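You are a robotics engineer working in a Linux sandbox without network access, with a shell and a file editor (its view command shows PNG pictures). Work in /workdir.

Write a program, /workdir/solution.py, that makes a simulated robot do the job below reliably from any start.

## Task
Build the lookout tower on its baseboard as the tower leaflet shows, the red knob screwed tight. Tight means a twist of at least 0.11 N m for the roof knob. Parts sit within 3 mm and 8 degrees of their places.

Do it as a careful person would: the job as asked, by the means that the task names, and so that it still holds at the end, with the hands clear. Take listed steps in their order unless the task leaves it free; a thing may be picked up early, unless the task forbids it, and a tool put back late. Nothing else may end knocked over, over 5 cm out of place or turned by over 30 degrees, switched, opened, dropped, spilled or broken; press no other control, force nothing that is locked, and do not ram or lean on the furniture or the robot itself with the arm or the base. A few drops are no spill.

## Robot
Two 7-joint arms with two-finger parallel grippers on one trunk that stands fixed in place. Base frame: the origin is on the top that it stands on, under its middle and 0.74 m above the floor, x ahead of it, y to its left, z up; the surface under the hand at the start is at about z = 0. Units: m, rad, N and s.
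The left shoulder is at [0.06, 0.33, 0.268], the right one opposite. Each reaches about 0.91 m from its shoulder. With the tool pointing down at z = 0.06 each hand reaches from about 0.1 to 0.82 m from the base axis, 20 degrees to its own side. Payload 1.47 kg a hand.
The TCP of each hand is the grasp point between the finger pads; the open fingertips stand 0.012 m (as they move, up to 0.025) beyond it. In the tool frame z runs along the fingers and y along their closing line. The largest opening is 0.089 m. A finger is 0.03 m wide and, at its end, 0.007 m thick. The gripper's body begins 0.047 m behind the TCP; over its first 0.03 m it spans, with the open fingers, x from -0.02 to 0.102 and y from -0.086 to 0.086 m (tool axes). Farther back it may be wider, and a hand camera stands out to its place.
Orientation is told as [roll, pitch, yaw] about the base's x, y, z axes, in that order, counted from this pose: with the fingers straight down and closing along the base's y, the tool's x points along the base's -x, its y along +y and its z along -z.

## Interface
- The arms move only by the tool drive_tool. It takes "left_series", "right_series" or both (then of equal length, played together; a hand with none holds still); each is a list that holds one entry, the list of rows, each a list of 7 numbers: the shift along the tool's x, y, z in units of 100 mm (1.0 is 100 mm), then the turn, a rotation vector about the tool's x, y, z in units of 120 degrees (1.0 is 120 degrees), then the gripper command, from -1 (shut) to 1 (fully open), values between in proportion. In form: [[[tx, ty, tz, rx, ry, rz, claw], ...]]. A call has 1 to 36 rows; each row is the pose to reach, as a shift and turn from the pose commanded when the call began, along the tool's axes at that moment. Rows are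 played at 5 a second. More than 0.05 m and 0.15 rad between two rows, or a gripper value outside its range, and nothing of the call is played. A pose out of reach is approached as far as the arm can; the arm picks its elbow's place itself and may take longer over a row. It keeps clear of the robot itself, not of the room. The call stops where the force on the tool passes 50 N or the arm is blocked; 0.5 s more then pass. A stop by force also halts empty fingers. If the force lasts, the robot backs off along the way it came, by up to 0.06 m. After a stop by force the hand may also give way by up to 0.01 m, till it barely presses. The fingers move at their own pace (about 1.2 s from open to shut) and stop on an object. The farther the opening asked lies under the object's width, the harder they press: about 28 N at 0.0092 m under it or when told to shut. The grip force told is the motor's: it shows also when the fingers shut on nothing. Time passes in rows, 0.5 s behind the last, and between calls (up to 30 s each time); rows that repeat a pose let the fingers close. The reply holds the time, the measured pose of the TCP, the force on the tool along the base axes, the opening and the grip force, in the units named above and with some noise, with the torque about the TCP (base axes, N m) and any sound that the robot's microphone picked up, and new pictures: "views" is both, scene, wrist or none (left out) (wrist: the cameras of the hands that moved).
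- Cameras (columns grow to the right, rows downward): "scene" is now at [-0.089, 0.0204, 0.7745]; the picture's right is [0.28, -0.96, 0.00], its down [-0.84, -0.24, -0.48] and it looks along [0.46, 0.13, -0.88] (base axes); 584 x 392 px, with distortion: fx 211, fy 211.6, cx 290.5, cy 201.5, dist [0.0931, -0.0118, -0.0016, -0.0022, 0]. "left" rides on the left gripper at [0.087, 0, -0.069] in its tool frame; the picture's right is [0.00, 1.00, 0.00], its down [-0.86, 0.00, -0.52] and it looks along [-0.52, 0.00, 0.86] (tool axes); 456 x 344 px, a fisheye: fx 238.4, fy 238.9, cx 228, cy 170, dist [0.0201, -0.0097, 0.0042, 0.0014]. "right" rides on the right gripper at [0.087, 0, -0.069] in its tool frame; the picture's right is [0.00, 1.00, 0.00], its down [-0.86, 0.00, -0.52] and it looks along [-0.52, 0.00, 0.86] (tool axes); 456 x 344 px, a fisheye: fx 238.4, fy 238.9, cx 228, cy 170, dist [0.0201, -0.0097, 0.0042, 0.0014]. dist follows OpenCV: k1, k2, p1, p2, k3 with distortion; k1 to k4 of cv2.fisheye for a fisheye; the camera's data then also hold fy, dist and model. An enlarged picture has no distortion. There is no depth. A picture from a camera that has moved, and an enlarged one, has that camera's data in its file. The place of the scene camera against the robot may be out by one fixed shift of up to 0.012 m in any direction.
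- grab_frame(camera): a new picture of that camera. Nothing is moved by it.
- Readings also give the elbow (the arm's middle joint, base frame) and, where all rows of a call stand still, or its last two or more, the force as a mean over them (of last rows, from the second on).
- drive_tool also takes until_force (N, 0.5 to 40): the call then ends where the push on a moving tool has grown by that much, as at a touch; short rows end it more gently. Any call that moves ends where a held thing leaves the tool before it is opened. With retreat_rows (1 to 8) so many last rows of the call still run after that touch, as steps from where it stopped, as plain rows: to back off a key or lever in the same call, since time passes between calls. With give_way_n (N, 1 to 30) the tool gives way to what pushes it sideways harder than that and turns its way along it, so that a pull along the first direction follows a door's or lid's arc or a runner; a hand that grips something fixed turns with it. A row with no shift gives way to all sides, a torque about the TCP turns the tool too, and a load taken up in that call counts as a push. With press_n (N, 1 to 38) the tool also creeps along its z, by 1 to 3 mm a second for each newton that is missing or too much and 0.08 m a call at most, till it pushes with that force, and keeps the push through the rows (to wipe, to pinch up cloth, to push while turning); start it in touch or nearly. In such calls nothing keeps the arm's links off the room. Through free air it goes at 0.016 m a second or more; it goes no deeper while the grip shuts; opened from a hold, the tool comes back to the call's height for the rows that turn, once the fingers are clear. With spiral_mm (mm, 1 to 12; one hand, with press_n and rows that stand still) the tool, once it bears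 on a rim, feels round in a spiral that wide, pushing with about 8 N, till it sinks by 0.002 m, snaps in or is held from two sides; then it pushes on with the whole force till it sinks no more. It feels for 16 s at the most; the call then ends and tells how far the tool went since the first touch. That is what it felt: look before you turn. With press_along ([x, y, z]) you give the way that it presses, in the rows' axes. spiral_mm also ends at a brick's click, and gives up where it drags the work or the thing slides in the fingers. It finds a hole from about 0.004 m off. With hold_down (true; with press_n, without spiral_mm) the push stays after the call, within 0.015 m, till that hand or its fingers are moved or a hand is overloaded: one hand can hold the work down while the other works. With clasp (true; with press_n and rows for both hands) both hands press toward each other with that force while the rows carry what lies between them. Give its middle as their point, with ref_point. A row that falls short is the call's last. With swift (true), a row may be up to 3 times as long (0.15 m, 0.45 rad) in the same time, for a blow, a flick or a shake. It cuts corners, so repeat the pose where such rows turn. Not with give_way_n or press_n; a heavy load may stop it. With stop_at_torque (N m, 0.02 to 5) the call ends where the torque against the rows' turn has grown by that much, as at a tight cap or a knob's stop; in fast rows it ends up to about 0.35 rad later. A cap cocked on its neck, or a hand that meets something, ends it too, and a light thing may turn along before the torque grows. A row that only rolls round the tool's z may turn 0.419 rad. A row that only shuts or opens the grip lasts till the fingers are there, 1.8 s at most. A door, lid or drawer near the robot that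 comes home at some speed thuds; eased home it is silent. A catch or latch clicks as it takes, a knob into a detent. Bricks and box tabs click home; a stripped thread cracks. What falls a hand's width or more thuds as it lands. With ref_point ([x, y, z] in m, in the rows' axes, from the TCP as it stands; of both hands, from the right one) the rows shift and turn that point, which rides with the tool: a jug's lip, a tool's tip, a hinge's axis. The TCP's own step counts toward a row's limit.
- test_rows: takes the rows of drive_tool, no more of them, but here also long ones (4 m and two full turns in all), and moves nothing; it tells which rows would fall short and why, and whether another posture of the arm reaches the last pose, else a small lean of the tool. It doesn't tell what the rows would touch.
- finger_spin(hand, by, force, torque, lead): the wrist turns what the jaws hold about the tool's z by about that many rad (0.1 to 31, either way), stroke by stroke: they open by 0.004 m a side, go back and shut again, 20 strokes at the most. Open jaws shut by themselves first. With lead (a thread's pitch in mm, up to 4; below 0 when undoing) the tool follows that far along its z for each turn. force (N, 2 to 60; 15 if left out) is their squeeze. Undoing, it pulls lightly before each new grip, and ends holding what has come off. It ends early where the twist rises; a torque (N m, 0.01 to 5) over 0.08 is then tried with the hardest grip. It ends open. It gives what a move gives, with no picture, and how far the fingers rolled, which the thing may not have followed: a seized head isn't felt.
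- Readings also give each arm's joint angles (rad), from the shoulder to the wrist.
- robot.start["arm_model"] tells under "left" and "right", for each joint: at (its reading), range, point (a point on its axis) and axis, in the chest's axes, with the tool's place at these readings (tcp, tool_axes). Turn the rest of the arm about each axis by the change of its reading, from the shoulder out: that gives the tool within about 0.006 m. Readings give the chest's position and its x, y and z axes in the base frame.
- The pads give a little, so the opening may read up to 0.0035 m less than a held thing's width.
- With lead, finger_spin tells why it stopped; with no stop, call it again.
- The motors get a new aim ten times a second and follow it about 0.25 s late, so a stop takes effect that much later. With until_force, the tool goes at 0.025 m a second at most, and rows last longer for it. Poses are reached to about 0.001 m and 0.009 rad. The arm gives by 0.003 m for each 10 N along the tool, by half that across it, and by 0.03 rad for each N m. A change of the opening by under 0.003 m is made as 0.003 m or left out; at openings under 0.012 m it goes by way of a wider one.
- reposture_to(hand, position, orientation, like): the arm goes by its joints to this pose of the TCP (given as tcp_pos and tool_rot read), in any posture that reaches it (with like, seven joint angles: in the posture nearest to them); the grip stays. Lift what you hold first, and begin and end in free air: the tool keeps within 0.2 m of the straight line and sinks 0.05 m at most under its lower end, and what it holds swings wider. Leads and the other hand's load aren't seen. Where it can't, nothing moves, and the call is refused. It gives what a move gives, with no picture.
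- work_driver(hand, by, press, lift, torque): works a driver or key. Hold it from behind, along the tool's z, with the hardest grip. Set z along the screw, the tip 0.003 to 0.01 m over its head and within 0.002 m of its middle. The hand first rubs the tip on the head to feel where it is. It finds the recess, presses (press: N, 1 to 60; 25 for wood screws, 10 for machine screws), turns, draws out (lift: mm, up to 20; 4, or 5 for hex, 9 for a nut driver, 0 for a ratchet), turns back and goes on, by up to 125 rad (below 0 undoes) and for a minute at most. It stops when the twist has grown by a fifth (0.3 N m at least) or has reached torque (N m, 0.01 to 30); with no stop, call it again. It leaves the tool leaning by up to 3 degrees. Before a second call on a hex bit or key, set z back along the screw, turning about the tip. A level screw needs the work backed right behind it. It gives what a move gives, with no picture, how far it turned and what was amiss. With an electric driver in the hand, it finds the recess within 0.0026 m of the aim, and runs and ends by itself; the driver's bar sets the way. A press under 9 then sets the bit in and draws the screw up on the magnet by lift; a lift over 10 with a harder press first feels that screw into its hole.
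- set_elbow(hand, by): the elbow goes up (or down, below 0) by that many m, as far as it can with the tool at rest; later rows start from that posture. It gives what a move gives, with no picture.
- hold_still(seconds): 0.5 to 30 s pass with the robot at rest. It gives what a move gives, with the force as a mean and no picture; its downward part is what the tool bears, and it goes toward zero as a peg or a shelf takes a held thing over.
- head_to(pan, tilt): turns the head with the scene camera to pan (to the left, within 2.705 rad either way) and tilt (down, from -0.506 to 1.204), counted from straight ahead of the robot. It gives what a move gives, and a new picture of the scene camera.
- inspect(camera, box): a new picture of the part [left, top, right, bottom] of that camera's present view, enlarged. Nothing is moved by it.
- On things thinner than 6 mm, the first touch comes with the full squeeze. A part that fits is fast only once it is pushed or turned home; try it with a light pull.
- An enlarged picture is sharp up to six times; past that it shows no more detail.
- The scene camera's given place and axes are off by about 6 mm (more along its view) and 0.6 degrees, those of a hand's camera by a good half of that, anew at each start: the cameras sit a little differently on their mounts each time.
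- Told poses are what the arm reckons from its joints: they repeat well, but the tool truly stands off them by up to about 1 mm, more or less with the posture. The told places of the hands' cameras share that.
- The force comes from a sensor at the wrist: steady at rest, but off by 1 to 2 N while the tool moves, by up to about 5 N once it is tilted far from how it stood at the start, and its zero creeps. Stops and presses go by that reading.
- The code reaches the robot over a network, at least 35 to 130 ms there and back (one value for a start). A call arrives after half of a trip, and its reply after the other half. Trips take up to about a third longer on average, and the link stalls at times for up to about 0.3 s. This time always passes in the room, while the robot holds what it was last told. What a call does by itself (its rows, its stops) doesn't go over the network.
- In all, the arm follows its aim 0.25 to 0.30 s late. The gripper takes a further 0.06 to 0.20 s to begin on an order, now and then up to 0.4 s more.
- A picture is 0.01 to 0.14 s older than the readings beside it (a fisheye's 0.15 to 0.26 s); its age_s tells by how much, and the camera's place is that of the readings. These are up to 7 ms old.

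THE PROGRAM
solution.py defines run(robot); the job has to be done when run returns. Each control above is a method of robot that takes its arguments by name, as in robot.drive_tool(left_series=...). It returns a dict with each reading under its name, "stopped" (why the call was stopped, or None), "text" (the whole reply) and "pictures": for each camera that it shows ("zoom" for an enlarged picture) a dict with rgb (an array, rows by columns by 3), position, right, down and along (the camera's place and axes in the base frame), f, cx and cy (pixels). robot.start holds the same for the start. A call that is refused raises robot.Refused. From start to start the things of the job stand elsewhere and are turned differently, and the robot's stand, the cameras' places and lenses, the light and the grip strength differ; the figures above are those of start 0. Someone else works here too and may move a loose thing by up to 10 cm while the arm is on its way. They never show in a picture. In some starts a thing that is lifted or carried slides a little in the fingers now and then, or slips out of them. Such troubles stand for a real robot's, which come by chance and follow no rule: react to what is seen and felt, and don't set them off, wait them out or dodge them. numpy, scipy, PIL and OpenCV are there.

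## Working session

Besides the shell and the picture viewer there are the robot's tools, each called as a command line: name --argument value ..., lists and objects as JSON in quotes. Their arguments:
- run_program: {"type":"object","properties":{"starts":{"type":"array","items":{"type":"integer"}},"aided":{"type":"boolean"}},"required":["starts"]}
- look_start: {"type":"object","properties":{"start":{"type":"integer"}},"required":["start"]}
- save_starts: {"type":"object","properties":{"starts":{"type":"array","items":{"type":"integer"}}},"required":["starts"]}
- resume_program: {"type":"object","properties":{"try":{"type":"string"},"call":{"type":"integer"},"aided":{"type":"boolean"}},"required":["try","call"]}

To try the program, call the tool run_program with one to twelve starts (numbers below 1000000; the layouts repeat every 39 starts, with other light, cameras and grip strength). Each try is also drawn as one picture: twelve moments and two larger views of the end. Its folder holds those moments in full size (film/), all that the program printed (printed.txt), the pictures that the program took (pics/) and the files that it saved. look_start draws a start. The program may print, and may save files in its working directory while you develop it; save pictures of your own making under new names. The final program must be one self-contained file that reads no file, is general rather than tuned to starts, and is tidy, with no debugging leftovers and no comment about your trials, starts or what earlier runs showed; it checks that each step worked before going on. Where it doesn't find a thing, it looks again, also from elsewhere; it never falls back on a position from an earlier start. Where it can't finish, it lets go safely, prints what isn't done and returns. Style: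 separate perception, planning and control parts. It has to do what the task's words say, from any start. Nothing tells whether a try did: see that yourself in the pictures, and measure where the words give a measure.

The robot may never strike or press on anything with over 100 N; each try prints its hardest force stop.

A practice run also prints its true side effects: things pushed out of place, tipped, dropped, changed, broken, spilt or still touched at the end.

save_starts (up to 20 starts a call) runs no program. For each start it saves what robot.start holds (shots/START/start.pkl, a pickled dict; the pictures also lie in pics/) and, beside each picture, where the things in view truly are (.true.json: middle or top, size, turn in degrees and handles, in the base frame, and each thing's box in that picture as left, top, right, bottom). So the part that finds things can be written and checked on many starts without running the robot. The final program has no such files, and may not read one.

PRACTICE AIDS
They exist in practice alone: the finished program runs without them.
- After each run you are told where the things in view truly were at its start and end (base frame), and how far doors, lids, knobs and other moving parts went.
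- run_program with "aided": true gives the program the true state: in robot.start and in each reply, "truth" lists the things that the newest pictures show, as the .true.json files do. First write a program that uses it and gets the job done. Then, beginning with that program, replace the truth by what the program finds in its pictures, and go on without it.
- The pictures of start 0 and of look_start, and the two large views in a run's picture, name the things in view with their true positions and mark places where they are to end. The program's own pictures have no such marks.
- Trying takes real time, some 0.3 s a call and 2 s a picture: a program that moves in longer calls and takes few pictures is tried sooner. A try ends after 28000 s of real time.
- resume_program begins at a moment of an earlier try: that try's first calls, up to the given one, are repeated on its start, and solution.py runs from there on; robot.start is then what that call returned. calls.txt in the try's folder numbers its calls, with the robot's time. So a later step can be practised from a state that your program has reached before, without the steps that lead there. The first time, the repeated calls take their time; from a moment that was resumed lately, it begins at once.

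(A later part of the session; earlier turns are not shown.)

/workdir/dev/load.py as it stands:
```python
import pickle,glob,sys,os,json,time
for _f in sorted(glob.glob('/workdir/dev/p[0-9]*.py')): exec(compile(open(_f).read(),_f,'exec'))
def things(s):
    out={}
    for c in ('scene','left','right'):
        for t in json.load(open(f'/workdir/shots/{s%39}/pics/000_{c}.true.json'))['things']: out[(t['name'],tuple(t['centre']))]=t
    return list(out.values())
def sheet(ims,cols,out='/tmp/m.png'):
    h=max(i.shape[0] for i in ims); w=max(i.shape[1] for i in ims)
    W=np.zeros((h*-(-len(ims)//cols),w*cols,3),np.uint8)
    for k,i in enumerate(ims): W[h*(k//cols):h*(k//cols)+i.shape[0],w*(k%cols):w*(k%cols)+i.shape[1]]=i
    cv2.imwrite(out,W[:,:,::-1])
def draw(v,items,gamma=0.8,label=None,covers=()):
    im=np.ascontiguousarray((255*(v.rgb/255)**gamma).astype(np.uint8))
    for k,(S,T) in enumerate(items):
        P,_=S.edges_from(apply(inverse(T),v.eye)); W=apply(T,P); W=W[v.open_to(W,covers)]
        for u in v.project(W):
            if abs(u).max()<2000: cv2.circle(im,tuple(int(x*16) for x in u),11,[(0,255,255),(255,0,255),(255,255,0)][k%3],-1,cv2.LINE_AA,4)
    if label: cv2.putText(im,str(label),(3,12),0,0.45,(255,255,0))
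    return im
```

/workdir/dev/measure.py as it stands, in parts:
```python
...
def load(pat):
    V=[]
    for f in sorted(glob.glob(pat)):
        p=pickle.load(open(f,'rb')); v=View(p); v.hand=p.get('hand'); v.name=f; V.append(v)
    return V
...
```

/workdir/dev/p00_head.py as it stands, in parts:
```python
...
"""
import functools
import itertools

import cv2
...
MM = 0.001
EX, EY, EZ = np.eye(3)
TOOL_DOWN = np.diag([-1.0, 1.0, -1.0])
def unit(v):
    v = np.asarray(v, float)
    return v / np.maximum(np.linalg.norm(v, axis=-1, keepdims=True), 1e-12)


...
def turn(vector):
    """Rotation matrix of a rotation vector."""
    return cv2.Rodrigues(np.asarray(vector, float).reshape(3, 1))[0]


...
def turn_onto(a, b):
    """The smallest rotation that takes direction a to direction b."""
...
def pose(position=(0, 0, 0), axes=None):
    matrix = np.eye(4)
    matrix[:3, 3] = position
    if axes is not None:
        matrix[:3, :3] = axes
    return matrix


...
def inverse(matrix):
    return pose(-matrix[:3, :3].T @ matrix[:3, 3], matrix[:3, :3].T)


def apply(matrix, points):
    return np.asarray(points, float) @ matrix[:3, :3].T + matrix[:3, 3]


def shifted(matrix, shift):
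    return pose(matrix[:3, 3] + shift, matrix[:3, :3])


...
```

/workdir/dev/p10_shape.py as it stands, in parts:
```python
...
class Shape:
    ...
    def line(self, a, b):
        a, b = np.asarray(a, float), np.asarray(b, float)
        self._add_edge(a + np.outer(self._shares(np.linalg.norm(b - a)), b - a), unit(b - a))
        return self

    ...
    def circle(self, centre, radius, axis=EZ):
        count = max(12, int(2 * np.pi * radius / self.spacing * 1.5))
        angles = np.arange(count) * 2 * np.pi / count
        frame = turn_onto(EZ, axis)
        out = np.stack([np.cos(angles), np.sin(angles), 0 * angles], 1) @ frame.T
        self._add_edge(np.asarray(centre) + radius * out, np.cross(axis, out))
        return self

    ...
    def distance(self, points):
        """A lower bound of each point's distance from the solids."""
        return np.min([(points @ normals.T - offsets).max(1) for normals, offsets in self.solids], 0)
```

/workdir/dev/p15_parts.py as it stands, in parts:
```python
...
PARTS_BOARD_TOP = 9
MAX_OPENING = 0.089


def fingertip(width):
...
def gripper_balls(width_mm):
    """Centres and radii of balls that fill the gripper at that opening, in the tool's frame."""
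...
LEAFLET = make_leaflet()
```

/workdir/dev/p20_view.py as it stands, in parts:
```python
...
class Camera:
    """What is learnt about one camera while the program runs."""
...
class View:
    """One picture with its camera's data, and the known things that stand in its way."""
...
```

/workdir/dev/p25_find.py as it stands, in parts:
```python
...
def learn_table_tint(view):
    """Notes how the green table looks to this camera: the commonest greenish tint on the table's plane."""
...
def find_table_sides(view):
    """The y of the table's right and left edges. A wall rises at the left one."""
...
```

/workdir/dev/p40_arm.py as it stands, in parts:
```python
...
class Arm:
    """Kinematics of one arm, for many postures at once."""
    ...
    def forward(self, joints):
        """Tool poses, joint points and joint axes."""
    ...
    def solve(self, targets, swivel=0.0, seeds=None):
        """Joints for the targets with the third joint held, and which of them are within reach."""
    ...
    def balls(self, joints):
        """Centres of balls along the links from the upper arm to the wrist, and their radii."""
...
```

View /tmp/m.png

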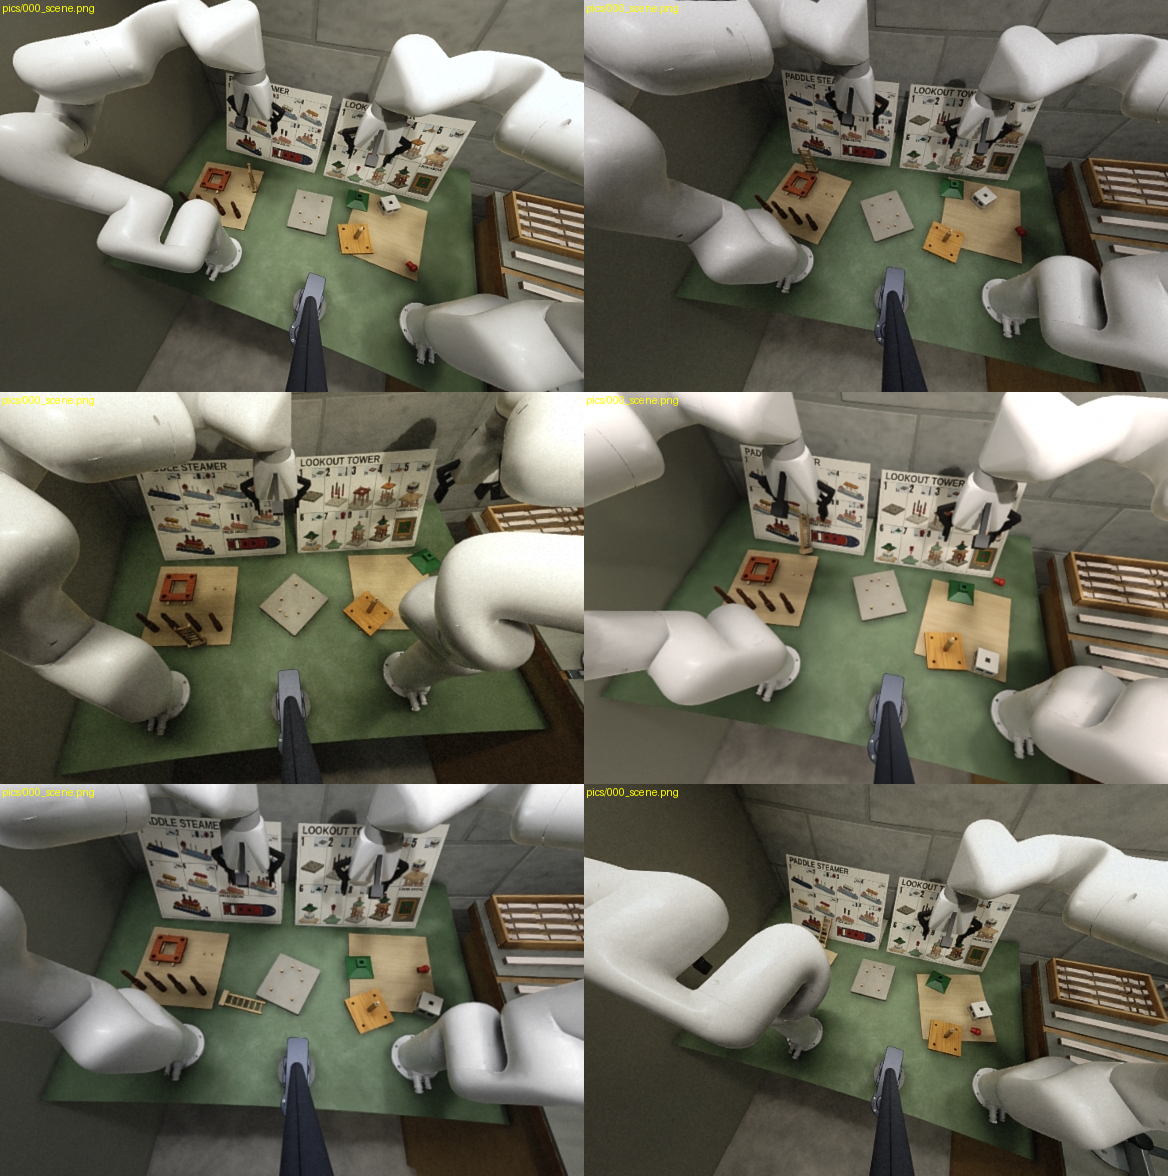

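```bash
cd /workdir && cat > dev/p42_world.py <<'EOF'

SIDES = ('left', 'right')
FAR = 0.06
AIR = 0.022


class Thing:
    """A part, board or leaflet, and where it is believed to be."""

    def __init__(self, part, place, margin=0.0):
        self.part, self.place, self.margin = part, place, margin

    @property
    def middle(self):
        return apply(self.place, self.part.shape.middle)

    @property
    def cover(self):
        return self.part.shape, self.place, self.margin + 1.0 * MM

    def gaps(self, centres, radii):
        """How far each ball stays off this thing, up to FAR."""
        local = apply(inverse(self.place), centres)
        low, high = self.part.shape.bounds
        rough = np.linalg.norm(np.maximum(np.maximum(low - local, local - high), 0), axis=-1) - radii - self.margin
        gaps = np.full(rough.shape, FAR)
        near = rough < FAR
        if near.any():
            exact = self.part.shape.distance(local[near]) - np.broadcast_to(radii, near.shape)[near] - self.margin
            gaps[near] = np.minimum(np.where(rough[near] > 0.5 * AIR, np.maximum(exact, rough[near]), exact), FAR)
        return gaps


class World:
    """The room, the things on the table and the two arms."""

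    BACK_WALL = 0.70
    BENCH_TOP = 0.22
    TALLEST = 0.16
    WALL_DOUBT = 0.03

    def __init__(self, start, table_sides):
        chest = pose(start['chest position'], np.array(start['chest axes']).T)
        self.arms = {side: Arm(start['arm_model'][side], chest) for side in SIDES}
        self.bench, self.wall = table_sides
        self.leaflets = [Thing(LEAFLET, pose((0.575, self.wall - back, 0)), 0.012) for back in (0.37, 0.78)]
        self.boards, self.parts = [], []
        self.surveyed = False

    @property
    def things(self):
        return self.leaflets + self.boards + self.parts

    def level_at(self, points):
        """The height of the table or board under these points."""
        points = np.asarray(points, float) * [1, 1, 0]
        level = np.zeros(points.shape[:-1])
        for board in self.boards:
            level[board.part.shape.distance(apply(inverse(board.place), points.reshape(-1, 3)) + EZ * 4 * MM)
                  .reshape(level.shape) < 0] = PARTS_BOARD_TOP * MM
        return level

    def floor_gaps(self, centres, radii):
        """How far each ball stays off the table and the boards."""
        gaps = centres[..., 2] - radii - (0 if self.surveyed else self.TALLEST)
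        for board in self.boards:
            gaps = np.minimum(gaps, board.gaps(centres, radii))
        return gaps

    def room_gaps(self, centres, radii):
        """How far each ball stays off the walls, the bench and the head's pole."""
        x, y, z = np.moveaxis(centres, -1, 0)
        bench = np.maximum(y - self.bench - self.WALL_DOUBT, z - self.BENCH_TOP)
        return np.minimum.reduce([self.wall - self.WALL_DOUBT - y, self.BACK_WALL - x, bench, np.hypot(x, y) - 0.065]) - radii

    def column_gaps(self, centres, radii, sides=SIDES):
        gaps = np.full(centres.shape[:-1], FAR)
        for side in sides:
            shoulder = self.arms[side].shoulder
            column = np.maximum(np.linalg.norm(centres[..., :2] - shoulder[:2], axis=-1) - 0.066, centres[..., 2] - shoulder[2])
            gaps = np.minimum(gaps, np.minimum(column, np.linalg.norm(centres - shoulder, axis=-1) - 0.095) - radii)
        return gaps

    def thing_gaps(self, centres, radii, skip=()):
        gaps = np.full(centres.shape[:-1], FAR)
        for thing in self.leaflets + self.parts:
            if thing not in skip:
                gaps = np.minimum(gaps, thing.gaps(centres, radii))
        return gaps

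    def gaps(self, centres, radii, skip=()):
        """How far each row of balls stays off everything but the moving links."""
        return np.minimum.reduce([self.floor_gaps(centres, radii), self.room_gaps(centres, radii),
                                  self.column_gaps(centres, radii), self.thing_gaps(centres, radii, skip)]).min(-1)


def carried(tools, points):
    """Points of the tool's frame for each of the tool poses."""
    return np.einsum('nij,kj->nki', tools[:, :3, :3], points) + tools[:, None, :3, 3]


def ball_gaps(centres, radii, other_centres, other_radii):
    distances = np.linalg.norm(centres[..., :, None, :] - other_centres[..., None, :, :], axis=-1)
    return (distances - radii[:, None] - other_radii).min((-1, -2))


class Load:
    """A thing in a hand, with its pose in the tool's frame."""

    def __init__(self, thing, grasp, in_tool):
        self.thing, self.grasp, self.in_tool = thing, grasp, in_tool

    @property
    def points(self):
        return apply(self.in_tool, self.thing.part.shape.skin)


class Pilot:
    """Finds free postures and ways for one arm while the other one stands still."""

    SWIVELS = (0.0, 0.45, -0.45, 0.9, -0.9)
    HAND_CENTRES = np.array([[0, -45, -45], [0, 45, -45], [0, -25, -5], [0, 25, -5], [0, 0, -110], [85, 0, -80]]) * MM
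    HAND_RADII = np.array([50, 50, 35, 35, 58, 28]) * MM

    def __init__(self, world, side):
        self.world, self.side, self.arm = world, side, world.arms[side]
        self.other_side = SIDES[side == 'left']
        self.other_joints = None

    def _other_balls(self):
        other = self.world.arms[self.other_side]
        centres, radii = other.balls(self.other_joints)
        hand = carried(other.forward(self.other_joints)[0], self.HAND_CENTRES)
        return np.vstack([centres[0], hand[0]]), np.concatenate([radii, self.HAND_RADII])

    def link_gaps(self, joints):
        """How far the links stay off the room, the things and the other arm, and the hand off the links."""
        world = self.world
        centres, radii = self.arm.balls(joints)
        hand = carried(self.arm.forward(joints)[0], self.HAND_CENTRES)
        outer = np.s_[:, 4:]
        gaps = [world.room_gaps(centres, radii).min(1), world.floor_gaps(centres, radii).min(1),
                world.thing_gaps(centres, radii).min(1), world.column_gaps(centres, radii, [self.other_side]).min(1),
                world.column_gaps(centres[outer], radii[4:], [self.side]).min(1) + AIR,
                ball_gaps(hand, self.HAND_RADII, centres[:, :2], radii[:2]) + AIR]
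        if self.other_joints is not None:
            gaps.append(ball_gaps(np.concatenate([centres, hand], 1), np.concatenate([radii, self.HAND_RADII]),
                                  *self._other_balls()) - 0.01)
        return np.min(gaps, 0)

    def hand_gaps(self, tools, width, load=None):
        """How far the gripper and its load stay off everything."""
        centres, radii = gripper_balls(round(width / MM))
        if load:
            centres, radii = np.vstack([centres, load.points]), np.concatenate([radii, np.zeros(len(load.points))])
        return self.world.gaps(carried(tools, centres), radii, [load.thing] if load else [])

    def gaps(self, joints, width, load=None):
        return np.minimum(self.link_gaps(joints), self.hand_gaps(self.arm.forward(joints)[0], width, load))

    def postures(self, tools):
        """For each tool pose the handiest free posture and what it costs (inf where there is none)."""
        tools = np.asarray(tools).reshape(-1, 4, 4)
        best, costs = np.zeros((len(tools), 7)), np.full(len(tools), np.inf)
        for swivel in self.SWIVELS:
            open_cases = np.flatnonzero(costs > abs(swivel) + 0.3)
            if not len(open_cases):
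                break
            joints, reached = self.arm.solve(tools[open_cases], swivel)
            if not reached.any():
                continue
            joints, cases = joints[reached], open_cases[reached]
            gaps = self.link_gaps(joints)
            cost = np.where(gaps < 0.008, np.inf, abs(swivel) + 25 * np.maximum(0.04 - gaps, 0) + self.arm.strain(joints))
            better = cost < costs[cases]
            best[cases[better]], costs[cases[better]] = joints[better], cost[better]
        return best, costs

    def free_between(self, a, b, width, load):
        """Whether the joints can go straight from a to b; near its ends the way may be as tight as they are."""
        shares = np.linspace(0, 1, int(np.abs(b - a)[:6].sum() / 0.04 + abs(b[6] - a[6]) / 0.15) + 3)
        gaps = self.gaps(a + shares[:, None] * (b - a), width, load)
        return bool(np.all(gaps >= np.minimum(AIR, min(gaps[0], gaps[-1]) - 2 * MM)))

    def _stopovers(self, start, goal):
        tools = self.arm.forward([start, (start + goal) / 2, goal])[0]
        inward = np.array([0.3, 0.45 * self.arm.shoulder[1], 0.42])
        vias = []
        for joints, tool in zip((start, (start + goal) / 2, goal), tools):
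            upright = turn_onto(tool[:3, 2], -EZ) @ tool[:3, :3]
            targets = [shifted(tool, EZ * lift) for lift in (0.05, 0.11, 0.2)]
            targets += [pose(tool[:3, 3] + (inward - tool[:3, 3]) * share, upright) for share in (0.4, 1.0)]
            targets += [pose([*tool[:2, 3], height], upright) for height in (0.3, 0.42)]
            solved, reached = self.arm.solve(targets, seeds=joints)
            vias += list(solved[reached])
        return vias

    def route(self, start, goal, width, load=None):
        """Postures to pass from start to goal, or None."""
        if self.free_between(start, goal, width, load):
            return [goal]
        vias = self._stopovers(start, goal)
        nodes = [start, goal] + [via for via, gap in zip(vias, self.gaps(np.array(vias), width, load) if vias else ()) if gap >= AIR]
        queue, done = [(0.0, 0.0, [0])], set()
        while queue:
            _, length, way = heapq.heappop(queue)
            if way[-1] in done or (len(way) > 1 and not self.free_between(nodes[way[-2]], nodes[way[-1]], width, load)):
                continue
            if way[-1] == 1:
                return [nodes[k] for k in way[1:]]
            done.add(way[-1])
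            for k in set(range(len(nodes))) - done:
                further = length + 0.3 + self.arm.travel(nodes[way[-1]], nodes[k])
                heapq.heappush(queue, (further + self.arm.travel(nodes[k], goal), further, way + [k]))
        return None

    def hops(self, a, b):
        """Cuts the straight way of the joints into pieces along which the tool keeps near a straight line."""
        path = self.arm.forward(a + np.linspace(0, 1, 15)[:, None] * (b - a))[0][:, :3, 3]
        chord = path[0] + np.linspace(0, 1, 15)[:, None] * (path[-1] - path[0])
        if np.linalg.norm(path - chord, axis=1).max() < 0.12 and path[:, 2].min() > min(path[0, 2], path[-1, 2]) - 0.03:
            return [b]
        return self.hops(a, (a + b) / 2) + self.hops((a + b) / 2, b)

    def parking(self, width):
        """A posture high on the arm's own side."""
        outer = min(self.world.wall - 0.17, 0.5) if self.side == 'left' else -0.5
        tools = np.array([pose((x, outer * share, z), turn(EZ * yaw) @ TOOL_DOWN) for share in (1, 0.85)
                          for x, z in ((0.26, 0.46), (0.3, 0.42)) for yaw in (np.pi, 2.4, -2.4)])
        joints, costs = self.postures(tools)
        costs[self.hand_gaps(tools, width) < AIR] = np.inf
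        return joints[np.argmin(costs + 0.05 * np.arange(len(costs)))]

    def viewpoints(self, target, distance, slants, width):
        """Free postures from which the camera sees the target: joints, directions of sight and costs."""
        tools, sights = [], []
        for slant, yaw, stretch in itertools.product(slants, np.radians(np.arange(0, 360, 20)), (1.0, 1.25, 1.55)):
            pitch = max(slant - 0.42, 0.0)
            axes = turn(EZ * yaw) @ turn(-EY * pitch) @ TOOL_DOWN
            for sideways in (0.0, -0.35, 0.35):
                sight = axes @ unit([-np.tan(slant - pitch), np.tan(sideways), 1])
                tools.append(pose(target - sight * distance * stretch - axes @ CAMERA_IN_TOOL, axes))
                sights.append([*sight, 2.5 * (stretch - 1) + 0.4 * abs(sideways)])
        tools, sights = np.array(tools), np.array(sights)
        free = self.hand_gaps(tools, width) > AIR + 0.008
        joints, costs = self.postures(tools[free])
        usable = np.isfinite(costs)
        sights = sights[free][usable]
        return joints[usable], sights[:, :3], costs[usable] + sights[:, 3]
EOF
python3 - <<'EOF'
import re
p='/workdir/dev/p40_arm.py'
s=open(p).read()
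s=s.rstrip('\n')+'''

    def strain(self, joints):
        """A cost for postures near the joints' ends, with a straight or a twisted wrist, or stretched out."""
        room = np.minimum(joints - self.low, self.high - joints) - self.LIMIT_MARGIN
        return (2 * np.maximum(0.25 - room, 0).sum(1) + 2 * np.maximum(0.5 - np.abs(joints[:, 5]), 0)
                + 0.3 * np.maximum(np.abs(joints[:, 4]) - 1.2, 0) + 2 * np.maximum(0.8 - joints[:, 3], 0))

    @staticmethod
    def travel(a, b):
        return np.linalg.norm((np.asarray(b) - a) * [1, 1, 1, 1, 0.6, 0.6, 0.35], axis=-1)

'''
open(p,'w').write(s)
p='/workdir/dev/p00_head.py'
s=open(p).read().replace("import functools\nimport itertools","import functools\nimport heapq\nimport itertools")
open(p,'w').write(s)
p='/workdir/dev/p15_parts.py'
s=open(p).read().replace("MAX_OPENING = 0.089\n","MAX_OPENING = 0.089\nCAMERA_IN_TOOL = np.array([0.087, 0.0, -0.069])\n")
open(p,'w').write(s)
EOF
cat > dev/t_world.py <<'EOF'
exec(open('/workdir/dev/load.py').read())
for s in range(39):
    st=pickle.load(open(f'/workdir/shots/{s}/start.pkl','rb'))
    if s==0: print(st['arm_model']['left']['range'], st.keys(), {k:v for k,v in st['pictures']['left'].items() if k!='rgb'})
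    v=View(st['pictures']['scene'],Camera()); learn_table_tint(v); sides=find_table_sides(v)
    w=World(st,sides); P={h:Pilot(w,h) for h in SIDES}
    q={h:np.array(st[h+'_joint angles']) for h in SIDES}
    out=[]
    t0=time.time()
    for h in SIDES:
        p=P[h]; p.other_joints=q[p.other_side]
        park=p.parking(0.089); g0=p.gaps(q[h][None],0.089)[0]
        r=p.route(q[h],park,0.089)
        out.append(f"{h} tcp {np.round(st[h+'_tcp_pos'],2)} gap {g0*1000:.0f} park {np.round(park,1)} route {None if r is None else len(r)}")
        q[h]=park
    print(s,np.round(sides[1],3),' | '.join(out),round(time.time()-t0,1))
EOF
python3 dev/t_world.py
```

```text
[[-3.05433, 3.05433], [-2.02458, 2.05949], [-3.05433, 3.05433], [-0.05236, 3.15905], [-3.05433, 3.05433], [-1.65806, 3.10669], [-3.05433, 3.05433]] dict_keys(['stopped', 'text', 't', 'left_tcp_pos', 'left_tool_rot', 'left_wrist_force', 'left_ft_torque', 'left_width', 'left_gripper_force', 'left_joint angles', 'left_elbow', 'right_tcp_pos', 'right_tool_rot', 'right_wrist_force', 'right_ft_torque', 'right_width', 'right_gripper_force', 'right_joint angles', 'right_elbow', 'chest position', 'chest axes', 'head pan, tilt', 'pictures', 'arm_model']) {'position': array([0.0268, 0.6195, 0.3283]), 'right': array([ 1.e-04,  1.e+00, -6.e-04]), 'down': array([8.556e-01, 3.000e-04, 5.175e-01]), 'along': array([ 5.175e-01, -5.000e-04, -8.556e-01]), 'f': 238.4, 'cx': 228.0, 'cy': 170.0, 'fy': 238.9, 'dist': array([ 0.0201, -0.0097,  0.0042,  0.0014]), 'model': 'fisheye', 'age_s': 0.218}
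0 0.766 left tcp [0.11 0.62 0.26] gap 16 park [-0.7 -0.6  0.   1.9  0.   1.8 -0.7] route 1 | right tcp [ 0.39 -0.05  0.28] gap 60 park [-0.7 -0.6  0.   1.9 -0.   1.8 -0.7] route 1 0.0
1 0.65 left tcp [0.36 0.16 0.31] gap 60 park [-0.6 -0.6  0.   1.9  0.   1.9 -0.6] route 1 | right tcp [ 0.44 -0.24  0.33] gap 60 park [-0.7 -0.6  0.   1.9 -0.   1.8 -0.7] route 1 0.0
2 0.534 left tcp [0.46 0.06 0.25] gap 60 park [-0.2 -0.8  0.   2.  -0.   1.9 -0.2] route 1 | right tcp [ 0.45 -0.44  0.27] gap 60 park [-0.7 -0.6  0.   1.9 -0.   1.8 -0.7] route 1 0.0
3 0.646 left tcp [0.44 0.31 0.24] gap 60 park [-0.6 -0.6  0.   1.9 -0.   1.9 -0.6] route 1 | right tcp [ 0.38 -0.08  0.34] gap 60 park [-0.7 -0.6  0.   1.9 -0.   1.8 -0.7] route 1 0.0
4 0.646 left tcp [0.45 0.22 0.29] gap 60 park [-0.6 -0.6  0.   1.9  0.   1.9 -0.6] route 1 | right tcp [ 0.37 -0.12  0.32] gap 60 park [-0.7 -0.6  0.   1.9 -0.   1.8 -0.7] route 1 0.0
5 0.57 left tcp [0.39 0.04 0.31] gap 60 park [-0.3 -0.7  0.   2.  -0.   1.9 -0.3] route 1 | right tcp [ 0.37 -0.28  0.32] gap 60 park [-0.7 -0.6  0.   1.9 -0.   1.8 -0.7] route 1 0.0
6 0.654 left tcp [0.35 0.18 0.35] gap 60 park [-0.7 -0.6  0.   1.9 -0.   1.9 -0.7] route 1 | right tcp [ 0.43 -0.17  0.27] gap 60 park [-0.7 -0.6  0.   1.9 -0.   1.8 -0.7] route 1 0.0
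7 0.73 left tcp [0.34 0.32 0.34] gap 60 park [-0.7 -0.6  0.   1.9  0.   1.8 -0.7] route 1 | right tcp [ 0.39 -0.07  0.32] gap 60 park [-0.7 -0.6  0.   1.9  0.   1.8 -0.7] route 1 0.0
8 0.626 left tcp [0.43 0.17 0.29] gap 60 park [-0.6 -0.7  0.   1.9  0.   1.9 -0.6] route 1 | right tcp [ 0.43 -0.16  0.25] gap 60 park [-0.7 -0.6  0.   1.9  0.   1.8 -0.7] route 1 0.0
9 0.546 left tcp [0.37 0.12 0.3 ] gap 9 park [-0.2 -0.8  0.   2.  -0.   1.9 -0.2] route 2 | right tcp [ 0.43 -0.26  0.31] gap 60 park [-0.7 -0.6  0.   1.9 -0.   1.8 -0.7] route 1 0.1
10 0.758 left tcp [0.1  0.62 0.32] gap 17 park [-0.7 -0.6  0.   1.9  0.   1.8 -0.7] route 1 | right tcp [ 0.51 -0.02  0.26] gap 25 park [-0.7 -0.6  0.   1.9 -0.   1.8 -0.7] route 2 0.1
11 0.538 left tcp [ 0.46 -0.    0.26] gap 60 park [-0.2 -0.8  0.   2.  -0.   1.9 -0.2] route 1 | right tcp [ 0.41 -0.44  0.31] gap 60 park [-0.7 -0.6  0.   1.9  0.   1.8 -0.7] route 1 0.0
12 0.638 left tcp [0.44 0.14 0.27] gap 60 park [-0.6 -0.7  0.   1.9  0.   1.9 -0.6] route 1 | right tcp [ 0.44 -0.15  0.25] gap 60 park [-0.7 -0.6  0.   1.9 -0.   1.8 -0.7] route 1 0.0
13 0.714 left tcp [0.42 0.27 0.25] gap 60 park [-0.7 -0.6  0.   1.9 -0.   1.8 -0.7] route 1 | right tcp [ 0.5  -0.06  0.26] gap 36 park [-0.7 -0.6  0.   1.9 -0.   1.8 -0.7] route 2 0.1
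14 0.678 left tcp [0.47 0.26 0.27] gap 60 park [-0.7 -0.6  0.   1.9  0.   1.8 -0.7] route 1 | right tcp [ 0.55 -0.33  0.27] gap -8 park [-0.7 -0.6  0.   1.9  0.   1.8 -0.7] route 2 0.1
15 0.55 left tcp [0.46 0.   0.3 ] gap 60 park [-0.2 -0.8  0.   2.   0.   1.9 -0.2] route 1 | right tcp [ 0.35 -0.3   0.35] gap 60 park [-0.7 -0.6  0.   1.9  0.   1.8 -0.7] route 1 0.0
16 0.542 left tcp [0.46 0.   0.26] gap 60 park [-0.2 -0.8  0.   2.   0.   1.9 -0.2] route 1 | right tcp [ 0.38 -0.42  0.34] gap 36 park [-0.7 -0.6  0.   1.9  0.   1.8 -0.7] route 1 0.0
17 0.554 left tcp [0.38 0.07 0.31] gap 60 park [-0.3 -0.8  0.   2.  -0.   1.9 -0.3] route 1 | right tcp [ 0.43 -0.29  0.26] gap 60 park [-0.7 -0.6  0.   1.9 -0.   1.8 -0.7] route 1 0.0
18 0.69 left tcp [0.21 0.58 0.29] gap -14 park [-0.7 -0.6  0.   1.9 -0.   1.8 -0.7] route 1 | right tcp [ 0.39 -0.03  0.28] gap 60 park [-0.7 -0.6  0.   1.9 -0.   1.8 -0.7] route 1 0.0
19 0.654 left tcp [0.37 0.28 0.35] gap 31 park [-0.7 -0.6  0.   1.9  0.   1.9 -0.7] route 1 | right tcp [ 0.55 -0.33  0.22] gap -24 park [-0.7 -0.6  0.   1.9  0.   1.8 -0.7] route 1 0.0
20 0.698 left tcp [0.41 0.22 0.32] gap 60 park [-0.7 -0.6  0.   1.9  0.   1.8 -0.7] route 1 | right tcp [ 0.37 -0.12  0.3 ] gap 60 park [-0.7 -0.6  0.   1.9  0.   1.8 -0.7] route 1 0.0
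21 0.762 left tcp [0.37 0.28 0.32] gap 60 park [-0.7 -0.6  0.   1.9  0.   1.8 -0.7] route 1 | right tcp [ 0.37 -0.12  0.3 ] gap 60 park [-0.7 -0.6  0.   1.9  0.   1.8 -0.7] route 1 0.0
22 0.65 left tcp [0.43 0.18 0.31] gap 60 park [-0.6 -0.6  0.   1.9  0.   1.9 -0.6] route 1 | right tcp [ 0.45 -0.1   0.28] gap 60 park [-0.7 -0.6  0.   1.9 -0.   1.8 -0.7] route 1 0.0
23 0.758 left tcp [0.13 0.62 0.25] gap 17 park [-0.7 -0.6  0.   1.9  0.   1.8 -0.7] route 1 | right tcp [ 0.38 -0.07  0.31] gap 60 park [-0.7 -0.6  0.   1.9 -0.   1.8 -0.7] route 1 0.0
24 0.666 left tcp [0.46 0.27 0.26] gap 48 park [-0.7 -0.6  0.   1.9 -0.   1.8 -0.7] route 1 | right tcp [ 0.37 -0.13  0.32] gap 60 park [-0.7 -0.6  0.   1.9 -0.   1.8 -0.7] route 1 0.0
25 0.754 left tcp [0.08 0.62 0.28] gap 12 park [-0.7 -0.6  0.   1.9 -0.   1.8 -0.7] route 1 | right tcp [0.46 0.02 0.34] gap 60 park [-0.7 -0.6  0.   1.9  0.   1.8 -0.7] route 1 0.0
26 0.694 left tcp [0.45 0.29 0.25] gap 60 park [-0.7 -0.6  0.   1.9  0.   1.8 -0.7] route 1 | right tcp [ 0.45 -0.11  0.26] gap 60 park [-0.7 -0.6  0.   1.9 -0.   1.8 -0.7] route 1 0.0
27 0.642 left tcp [0.44 0.16 0.28] gap 60 park [-0.6 -0.7  0.   1.9 -0.   1.9 -0.6] route 1 | right tcp [ 0.42 -0.19  0.3 ] gap 60 park [-0.7 -0.6  0.   1.9  0.   1.8 -0.7] route 1 0.0
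28 0.714 left tcp [0.22 0.58 0.26] gap 19 park [-0.7 -0.6  0.   1.9  0.   1.8 -0.7] route 1 | right tcp [ 0.48 -0.12  0.28] gap 58 park [-0.7 -0.6  0.   1.9  0.   1.8 -0.7] route 1 0.0
29 0.742 left tcp [0.42 0.29 0.28] gap 60 park [-0.7 -0.6  0.   1.9 -0.   1.8 -0.7] route 1 | right tcp [ 0.49 -0.09  0.33] gap 60 park [-0.7 -0.6  0.   1.9 -0.   1.8 -0.7] route 1 0.0
30 0.566 left tcp [0.46 0.02 0.28] gap 60 park [-0.3 -0.8  0.   2.  -0.   1.9 -0.3] route 1 | right tcp [ 0.24 -0.69  0.25] gap 18 park [-0.7 -0.6  0.   1.9  0.   1.8 -0.7] route 1 0.0
31 0.554 left tcp [0.39 0.07 0.28] gap 60 park [-0.3 -0.8  0.   2.   0.   1.9 -0.3] route 1 | right tcp [ 0.3  -0.65  0.29] gap 53 park [-0.7 -0.6  0.   1.9 -0.   1.8 -0.7] route 1 0.0
32 0.67 left tcp [0.4  0.24 0.33] gap 60 park [-0.7 -0.6  0.   1.9 -0.   1.8 -0.7] route 1 | right tcp [ 0.43 -0.17  0.3 ] gap 60 park [-0.7 -0.6  0.   1.9  0.   1.8 -0.7] route 1 0.0
33 0.75 left tcp [0.09 0.62 0.33] gap 9 park [-0.7 -0.6  0.   1.9 -0.   1.8 -0.7] route 1 | right tcp [ 0.46 -0.03  0.35] gap 60 park [-0.7 -0.6  0.   1.9  0.   1.8 -0.7] route 1 0.0
34 0.75 left tcp [0.09 0.62 0.28] gap 9 park [-0.7 -0.6  0.   1.9  0.   1.8 -0.7] route 1 | right tcp [0.39 0.04 0.3 ] gap 60 park [-0.7 -0.6  0.   1.9 -0.   1.8 -0.7] route 1 0.0
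35 0.654 left tcp [0.43 0.17 0.29] gap 60 park [-0.7 -0.6  0.   1.9 -0.   1.9 -0.7] route 1 | right tcp [ 0.42 -0.2   0.3 ] gap 60 park [-0.7 -0.6  0.   1.9 -0.   1.8 -0.7] route 1 0.0
36 0.662 left tcp [0.4  0.24 0.32] gap 14 park [-0.7 -0.6  0.   1.9  0.   1.9 -0.7] route 1 | right tcp [ 0.49 -0.12  0.28] gap 53 park [-0.7 -0.6  0.   1.9  0.   1.8 -0.7] route 1 0.0
37 0.654 left tcp [0.36 0.16 0.33] gap 60 park [-0.7 -0.6  0.   1.9  0.   1.9 -0.7] route 1 | right tcp [ 0.42 -0.19  0.27] gap 60 park [-0.7 -0.6  0.   1.9  0.   1.8 -0.7] route 1 0.0
38 0.674 left tcp [0.4 0.3 0.3] gap -14 park [-0.7 -0.6  0.   1.9  0.   1.8 -0.7] route 1 | right tcp [ 0.39 -0.04  0.3 ] gap 60 park [-0.7 -0.6  0.   1.9  0.   1.8 -0.7] route 1 0.0
```

```bash
cd /workdir && python3 - <<'EOF'
p='/workdir/dev/p42_world.py'
s=open(p).read()
s=s.replace('''        """How far each row of balls stays off everything but the moving links."""
        return np.minimum.reduce([self.floor_gaps(centres, radii), self.room_gaps(centres, radii),
                                  self.column_gaps(centres, radii), self.thing_gaps(centres, radii, skip)]).min(-1)
''','''        """How far each row of balls stays off the floor, the room, the arms' columns and the things."""
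        return np.stack([self.floor_gaps(centres, radii), self.room_gaps(centres, radii),
                         self.column_gaps(centres, radii), self.thing_gaps(centres, radii, skip)], -1).min(-2)
''')
s=s.replace("        return np.min(gaps, 0)\n\n    def hand_gaps","        return np.stack(gaps, 1)\n\n    def hand_gaps")
s=s.replace("return np.minimum(self.link_gaps(joints), self.hand_gaps(self.arm.forward(joints)[0], width, load))","return np.hstack([self.link_gaps(joints), self.hand_gaps(self.arm.forward(joints)[0], width, load)])")
s=s.replace("gaps = self.link_gaps(joints)\n","gaps = self.link_gaps(joints).min(1)\n")
s=s.replace("np.minimum(AIR, min(gaps[0], gaps[-1]) - 2 * MM)","np.minimum(AIR, np.minimum(gaps[0], gaps[-1]) - 2 * MM)")
s=s.replace("""        nodes = [start, goal] + [via for via, gap in zip(vias, self.gaps(np.array(vias), width, load) if vias else ()) if gap >= AIR]
""","""        nodes = [start, goal] + [via for via in vias if self.gaps(via[None], width, load).min() >= AIR]
""")
s=s.replace("costs[self.hand_gaps(tools, width) < AIR] = np.inf","costs[self.hand_gaps(tools, width).min(1) < AIR] = np.inf")
s=s.replace("free = self.hand_gaps(tools, width) > AIR + 0.008","free = self.hand_gaps(tools, width).min(1) > AIR + 0.008")
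open(p,'w').write(s)
EOF
sed -i 's/g0=p.gaps(q\[h\]\[None\],0.089)\[0\]/g0=p.gaps(q[h][None],0.089).min()/' dev/t_world.py; python3 dev/t_world.py | grep -c None
cat > /tmp/dist.py <<'EOF'
exec(open('/workdir/dev/load.py').read())
im=np.full((600,1300,3),255,np.uint8)
col={'tower baseboard':(128,128,128),'tower leg':(90,50,20),'brace frame':(200,60,0),'tower platform':(255,160,0),'lookout room':(0,0,255),'tower roof':(0,160,0),'roof knob':(255,0,0),'toy ladder':(200,0,200)}
import collections
R=collections.defaultdict(list)
for s in range(39):
    T=things(s); lf=[t for t in T if 'leaflet' in t['name']]
    if s==0: print([t for t in T if 'leaflet' in t['name'] or 'board' in t['name'] or 'ladder' in t['name']])
    st=pickle.load(open(f'/workdir/shots/{s}/start.pkl','rb'))
    v=View(st['pictures']['scene'],Camera()); learn_table_tint(v); wall=find_table_sides(v)[1]
    for t in T:
        c=t['centre']; R[t['name']].append([c[0],wall-c[1],c[1]])
        if t['name'] in col: cv2.circle(im,(int((wall-c[1])*1000),int(600-c[0]*1000)),4,col[t['name']],-1)
for k,v in R.items(): v=np.array(v); print(k,len(v),v.min(0).round(3),v.max(0).round(3))
for y in range(0,1300,100): cv2.line(im,(y,0),(y,600),(220,220,220))
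for x in range(0,600,100): cv2.line(im,(0,x),(1300,x),(220,220,220))
sheet([im],1)
EOF
python3 /tmp/dist.py
```

```text
0
[{'name': 'tower baseboard', 'centre': [0.347, 0.149, 0.018], 'size': [0.15, 0.17, 0.035], 'yaw': 90.0, 'tilt': 0, 'foot_top_z': [0.0, 0.035], 'box': [298, 14, 422, 137]}, {'name': 'toy ladder', 'centre': [0.5, 0.423, 0.051], 'size': [0.05, 0.018, 0.135], 'yaw': -98.0, 'tilt': 49, 'foot_top_z': [0.0, 0.102], 'box': [439, 143, 458, 211]}, {'name': 'tower leaflet', 'centre': [0.604, -0.075, 0.133], 'size': [0.42, 0.193, 0.265], 'yaw': -90.0, 'tilt': 0, 'foot_top_z': [0.0, 0.265], 'box': [75, 167, 356, 318]}, {'name': 'lookout board', 'centre': [0.32, -0.181, 0.005], 'size': [0.26, 0.28, 0.009], 'yaw': -76.0, 'tilt': 0, 'foot_top_z': [0.0, 0.009], 'box': [24, -60, 251, 160]}, {'name': 'trestle board', 'centre': [0.314, 0.49, 0.009], 'size': [0.26, 0.28, 0.017], 'yaw': -99.0, 'tilt': 0, 'foot_top_z': [0.0, 0.017], 'box': [385, -31, 504, 159]}]
tower baseboard 39 [ 0.25   0.524 -0.103] [0.351 0.674 0.227]
tower leg 156 [0.175 0.135 0.152] [0.259 0.408 0.611]
brace frame 39 [0.319 0.172 0.295] [0.397 0.264 0.576]
tower platform 39 [ 0.178  0.769 -0.406] [ 0.392  1.02  -0.03 ]
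lookout room 39 [ 0.173  0.777 -0.495] [ 0.437  1.053 -0.047]
tower roof 39 [ 0.185  0.732 -0.499] [ 0.445  1.039 -0.033]
toy ladder 39 [0.097 0.082 0.163] [0.511 0.464 0.577]
roof knob 39 [ 0.154  0.773 -0.505] [ 0.507  1.112 -0.075]
tower leaflet 37 [ 0.578  0.799 -0.299] [ 0.604  0.9   -0.064]
lookout board 36 [ 0.279  0.866 -0.393] [ 0.344  0.96  -0.15 ]
trestle board 33 [0.269 0.227 0.274] [0.344 0.309 0.52 ]
steamer leaflet 29 [0.604 0.339 0.185] [0.604 0.393 0.385]
long notched log 13 [ 0.372  1.284 -0.751] [ 0.477  1.328 -0.65 ]
long rough log 2 [ 0.218  1.324 -0.77 ] [ 0.218  1.336 -0.77 ]
short rough log 2 [ 0.172  1.304 -0.75 ] [ 0.172  1.316 -0.75 ]
shortest rough log 1 [ 0.125  1.306 -0.74 ] [ 0.125  1.306 -0.74 ]
longest rough log 2 [ 0.305  1.354 -0.8  ] [ 0.305  1.366 -0.8  ]
```

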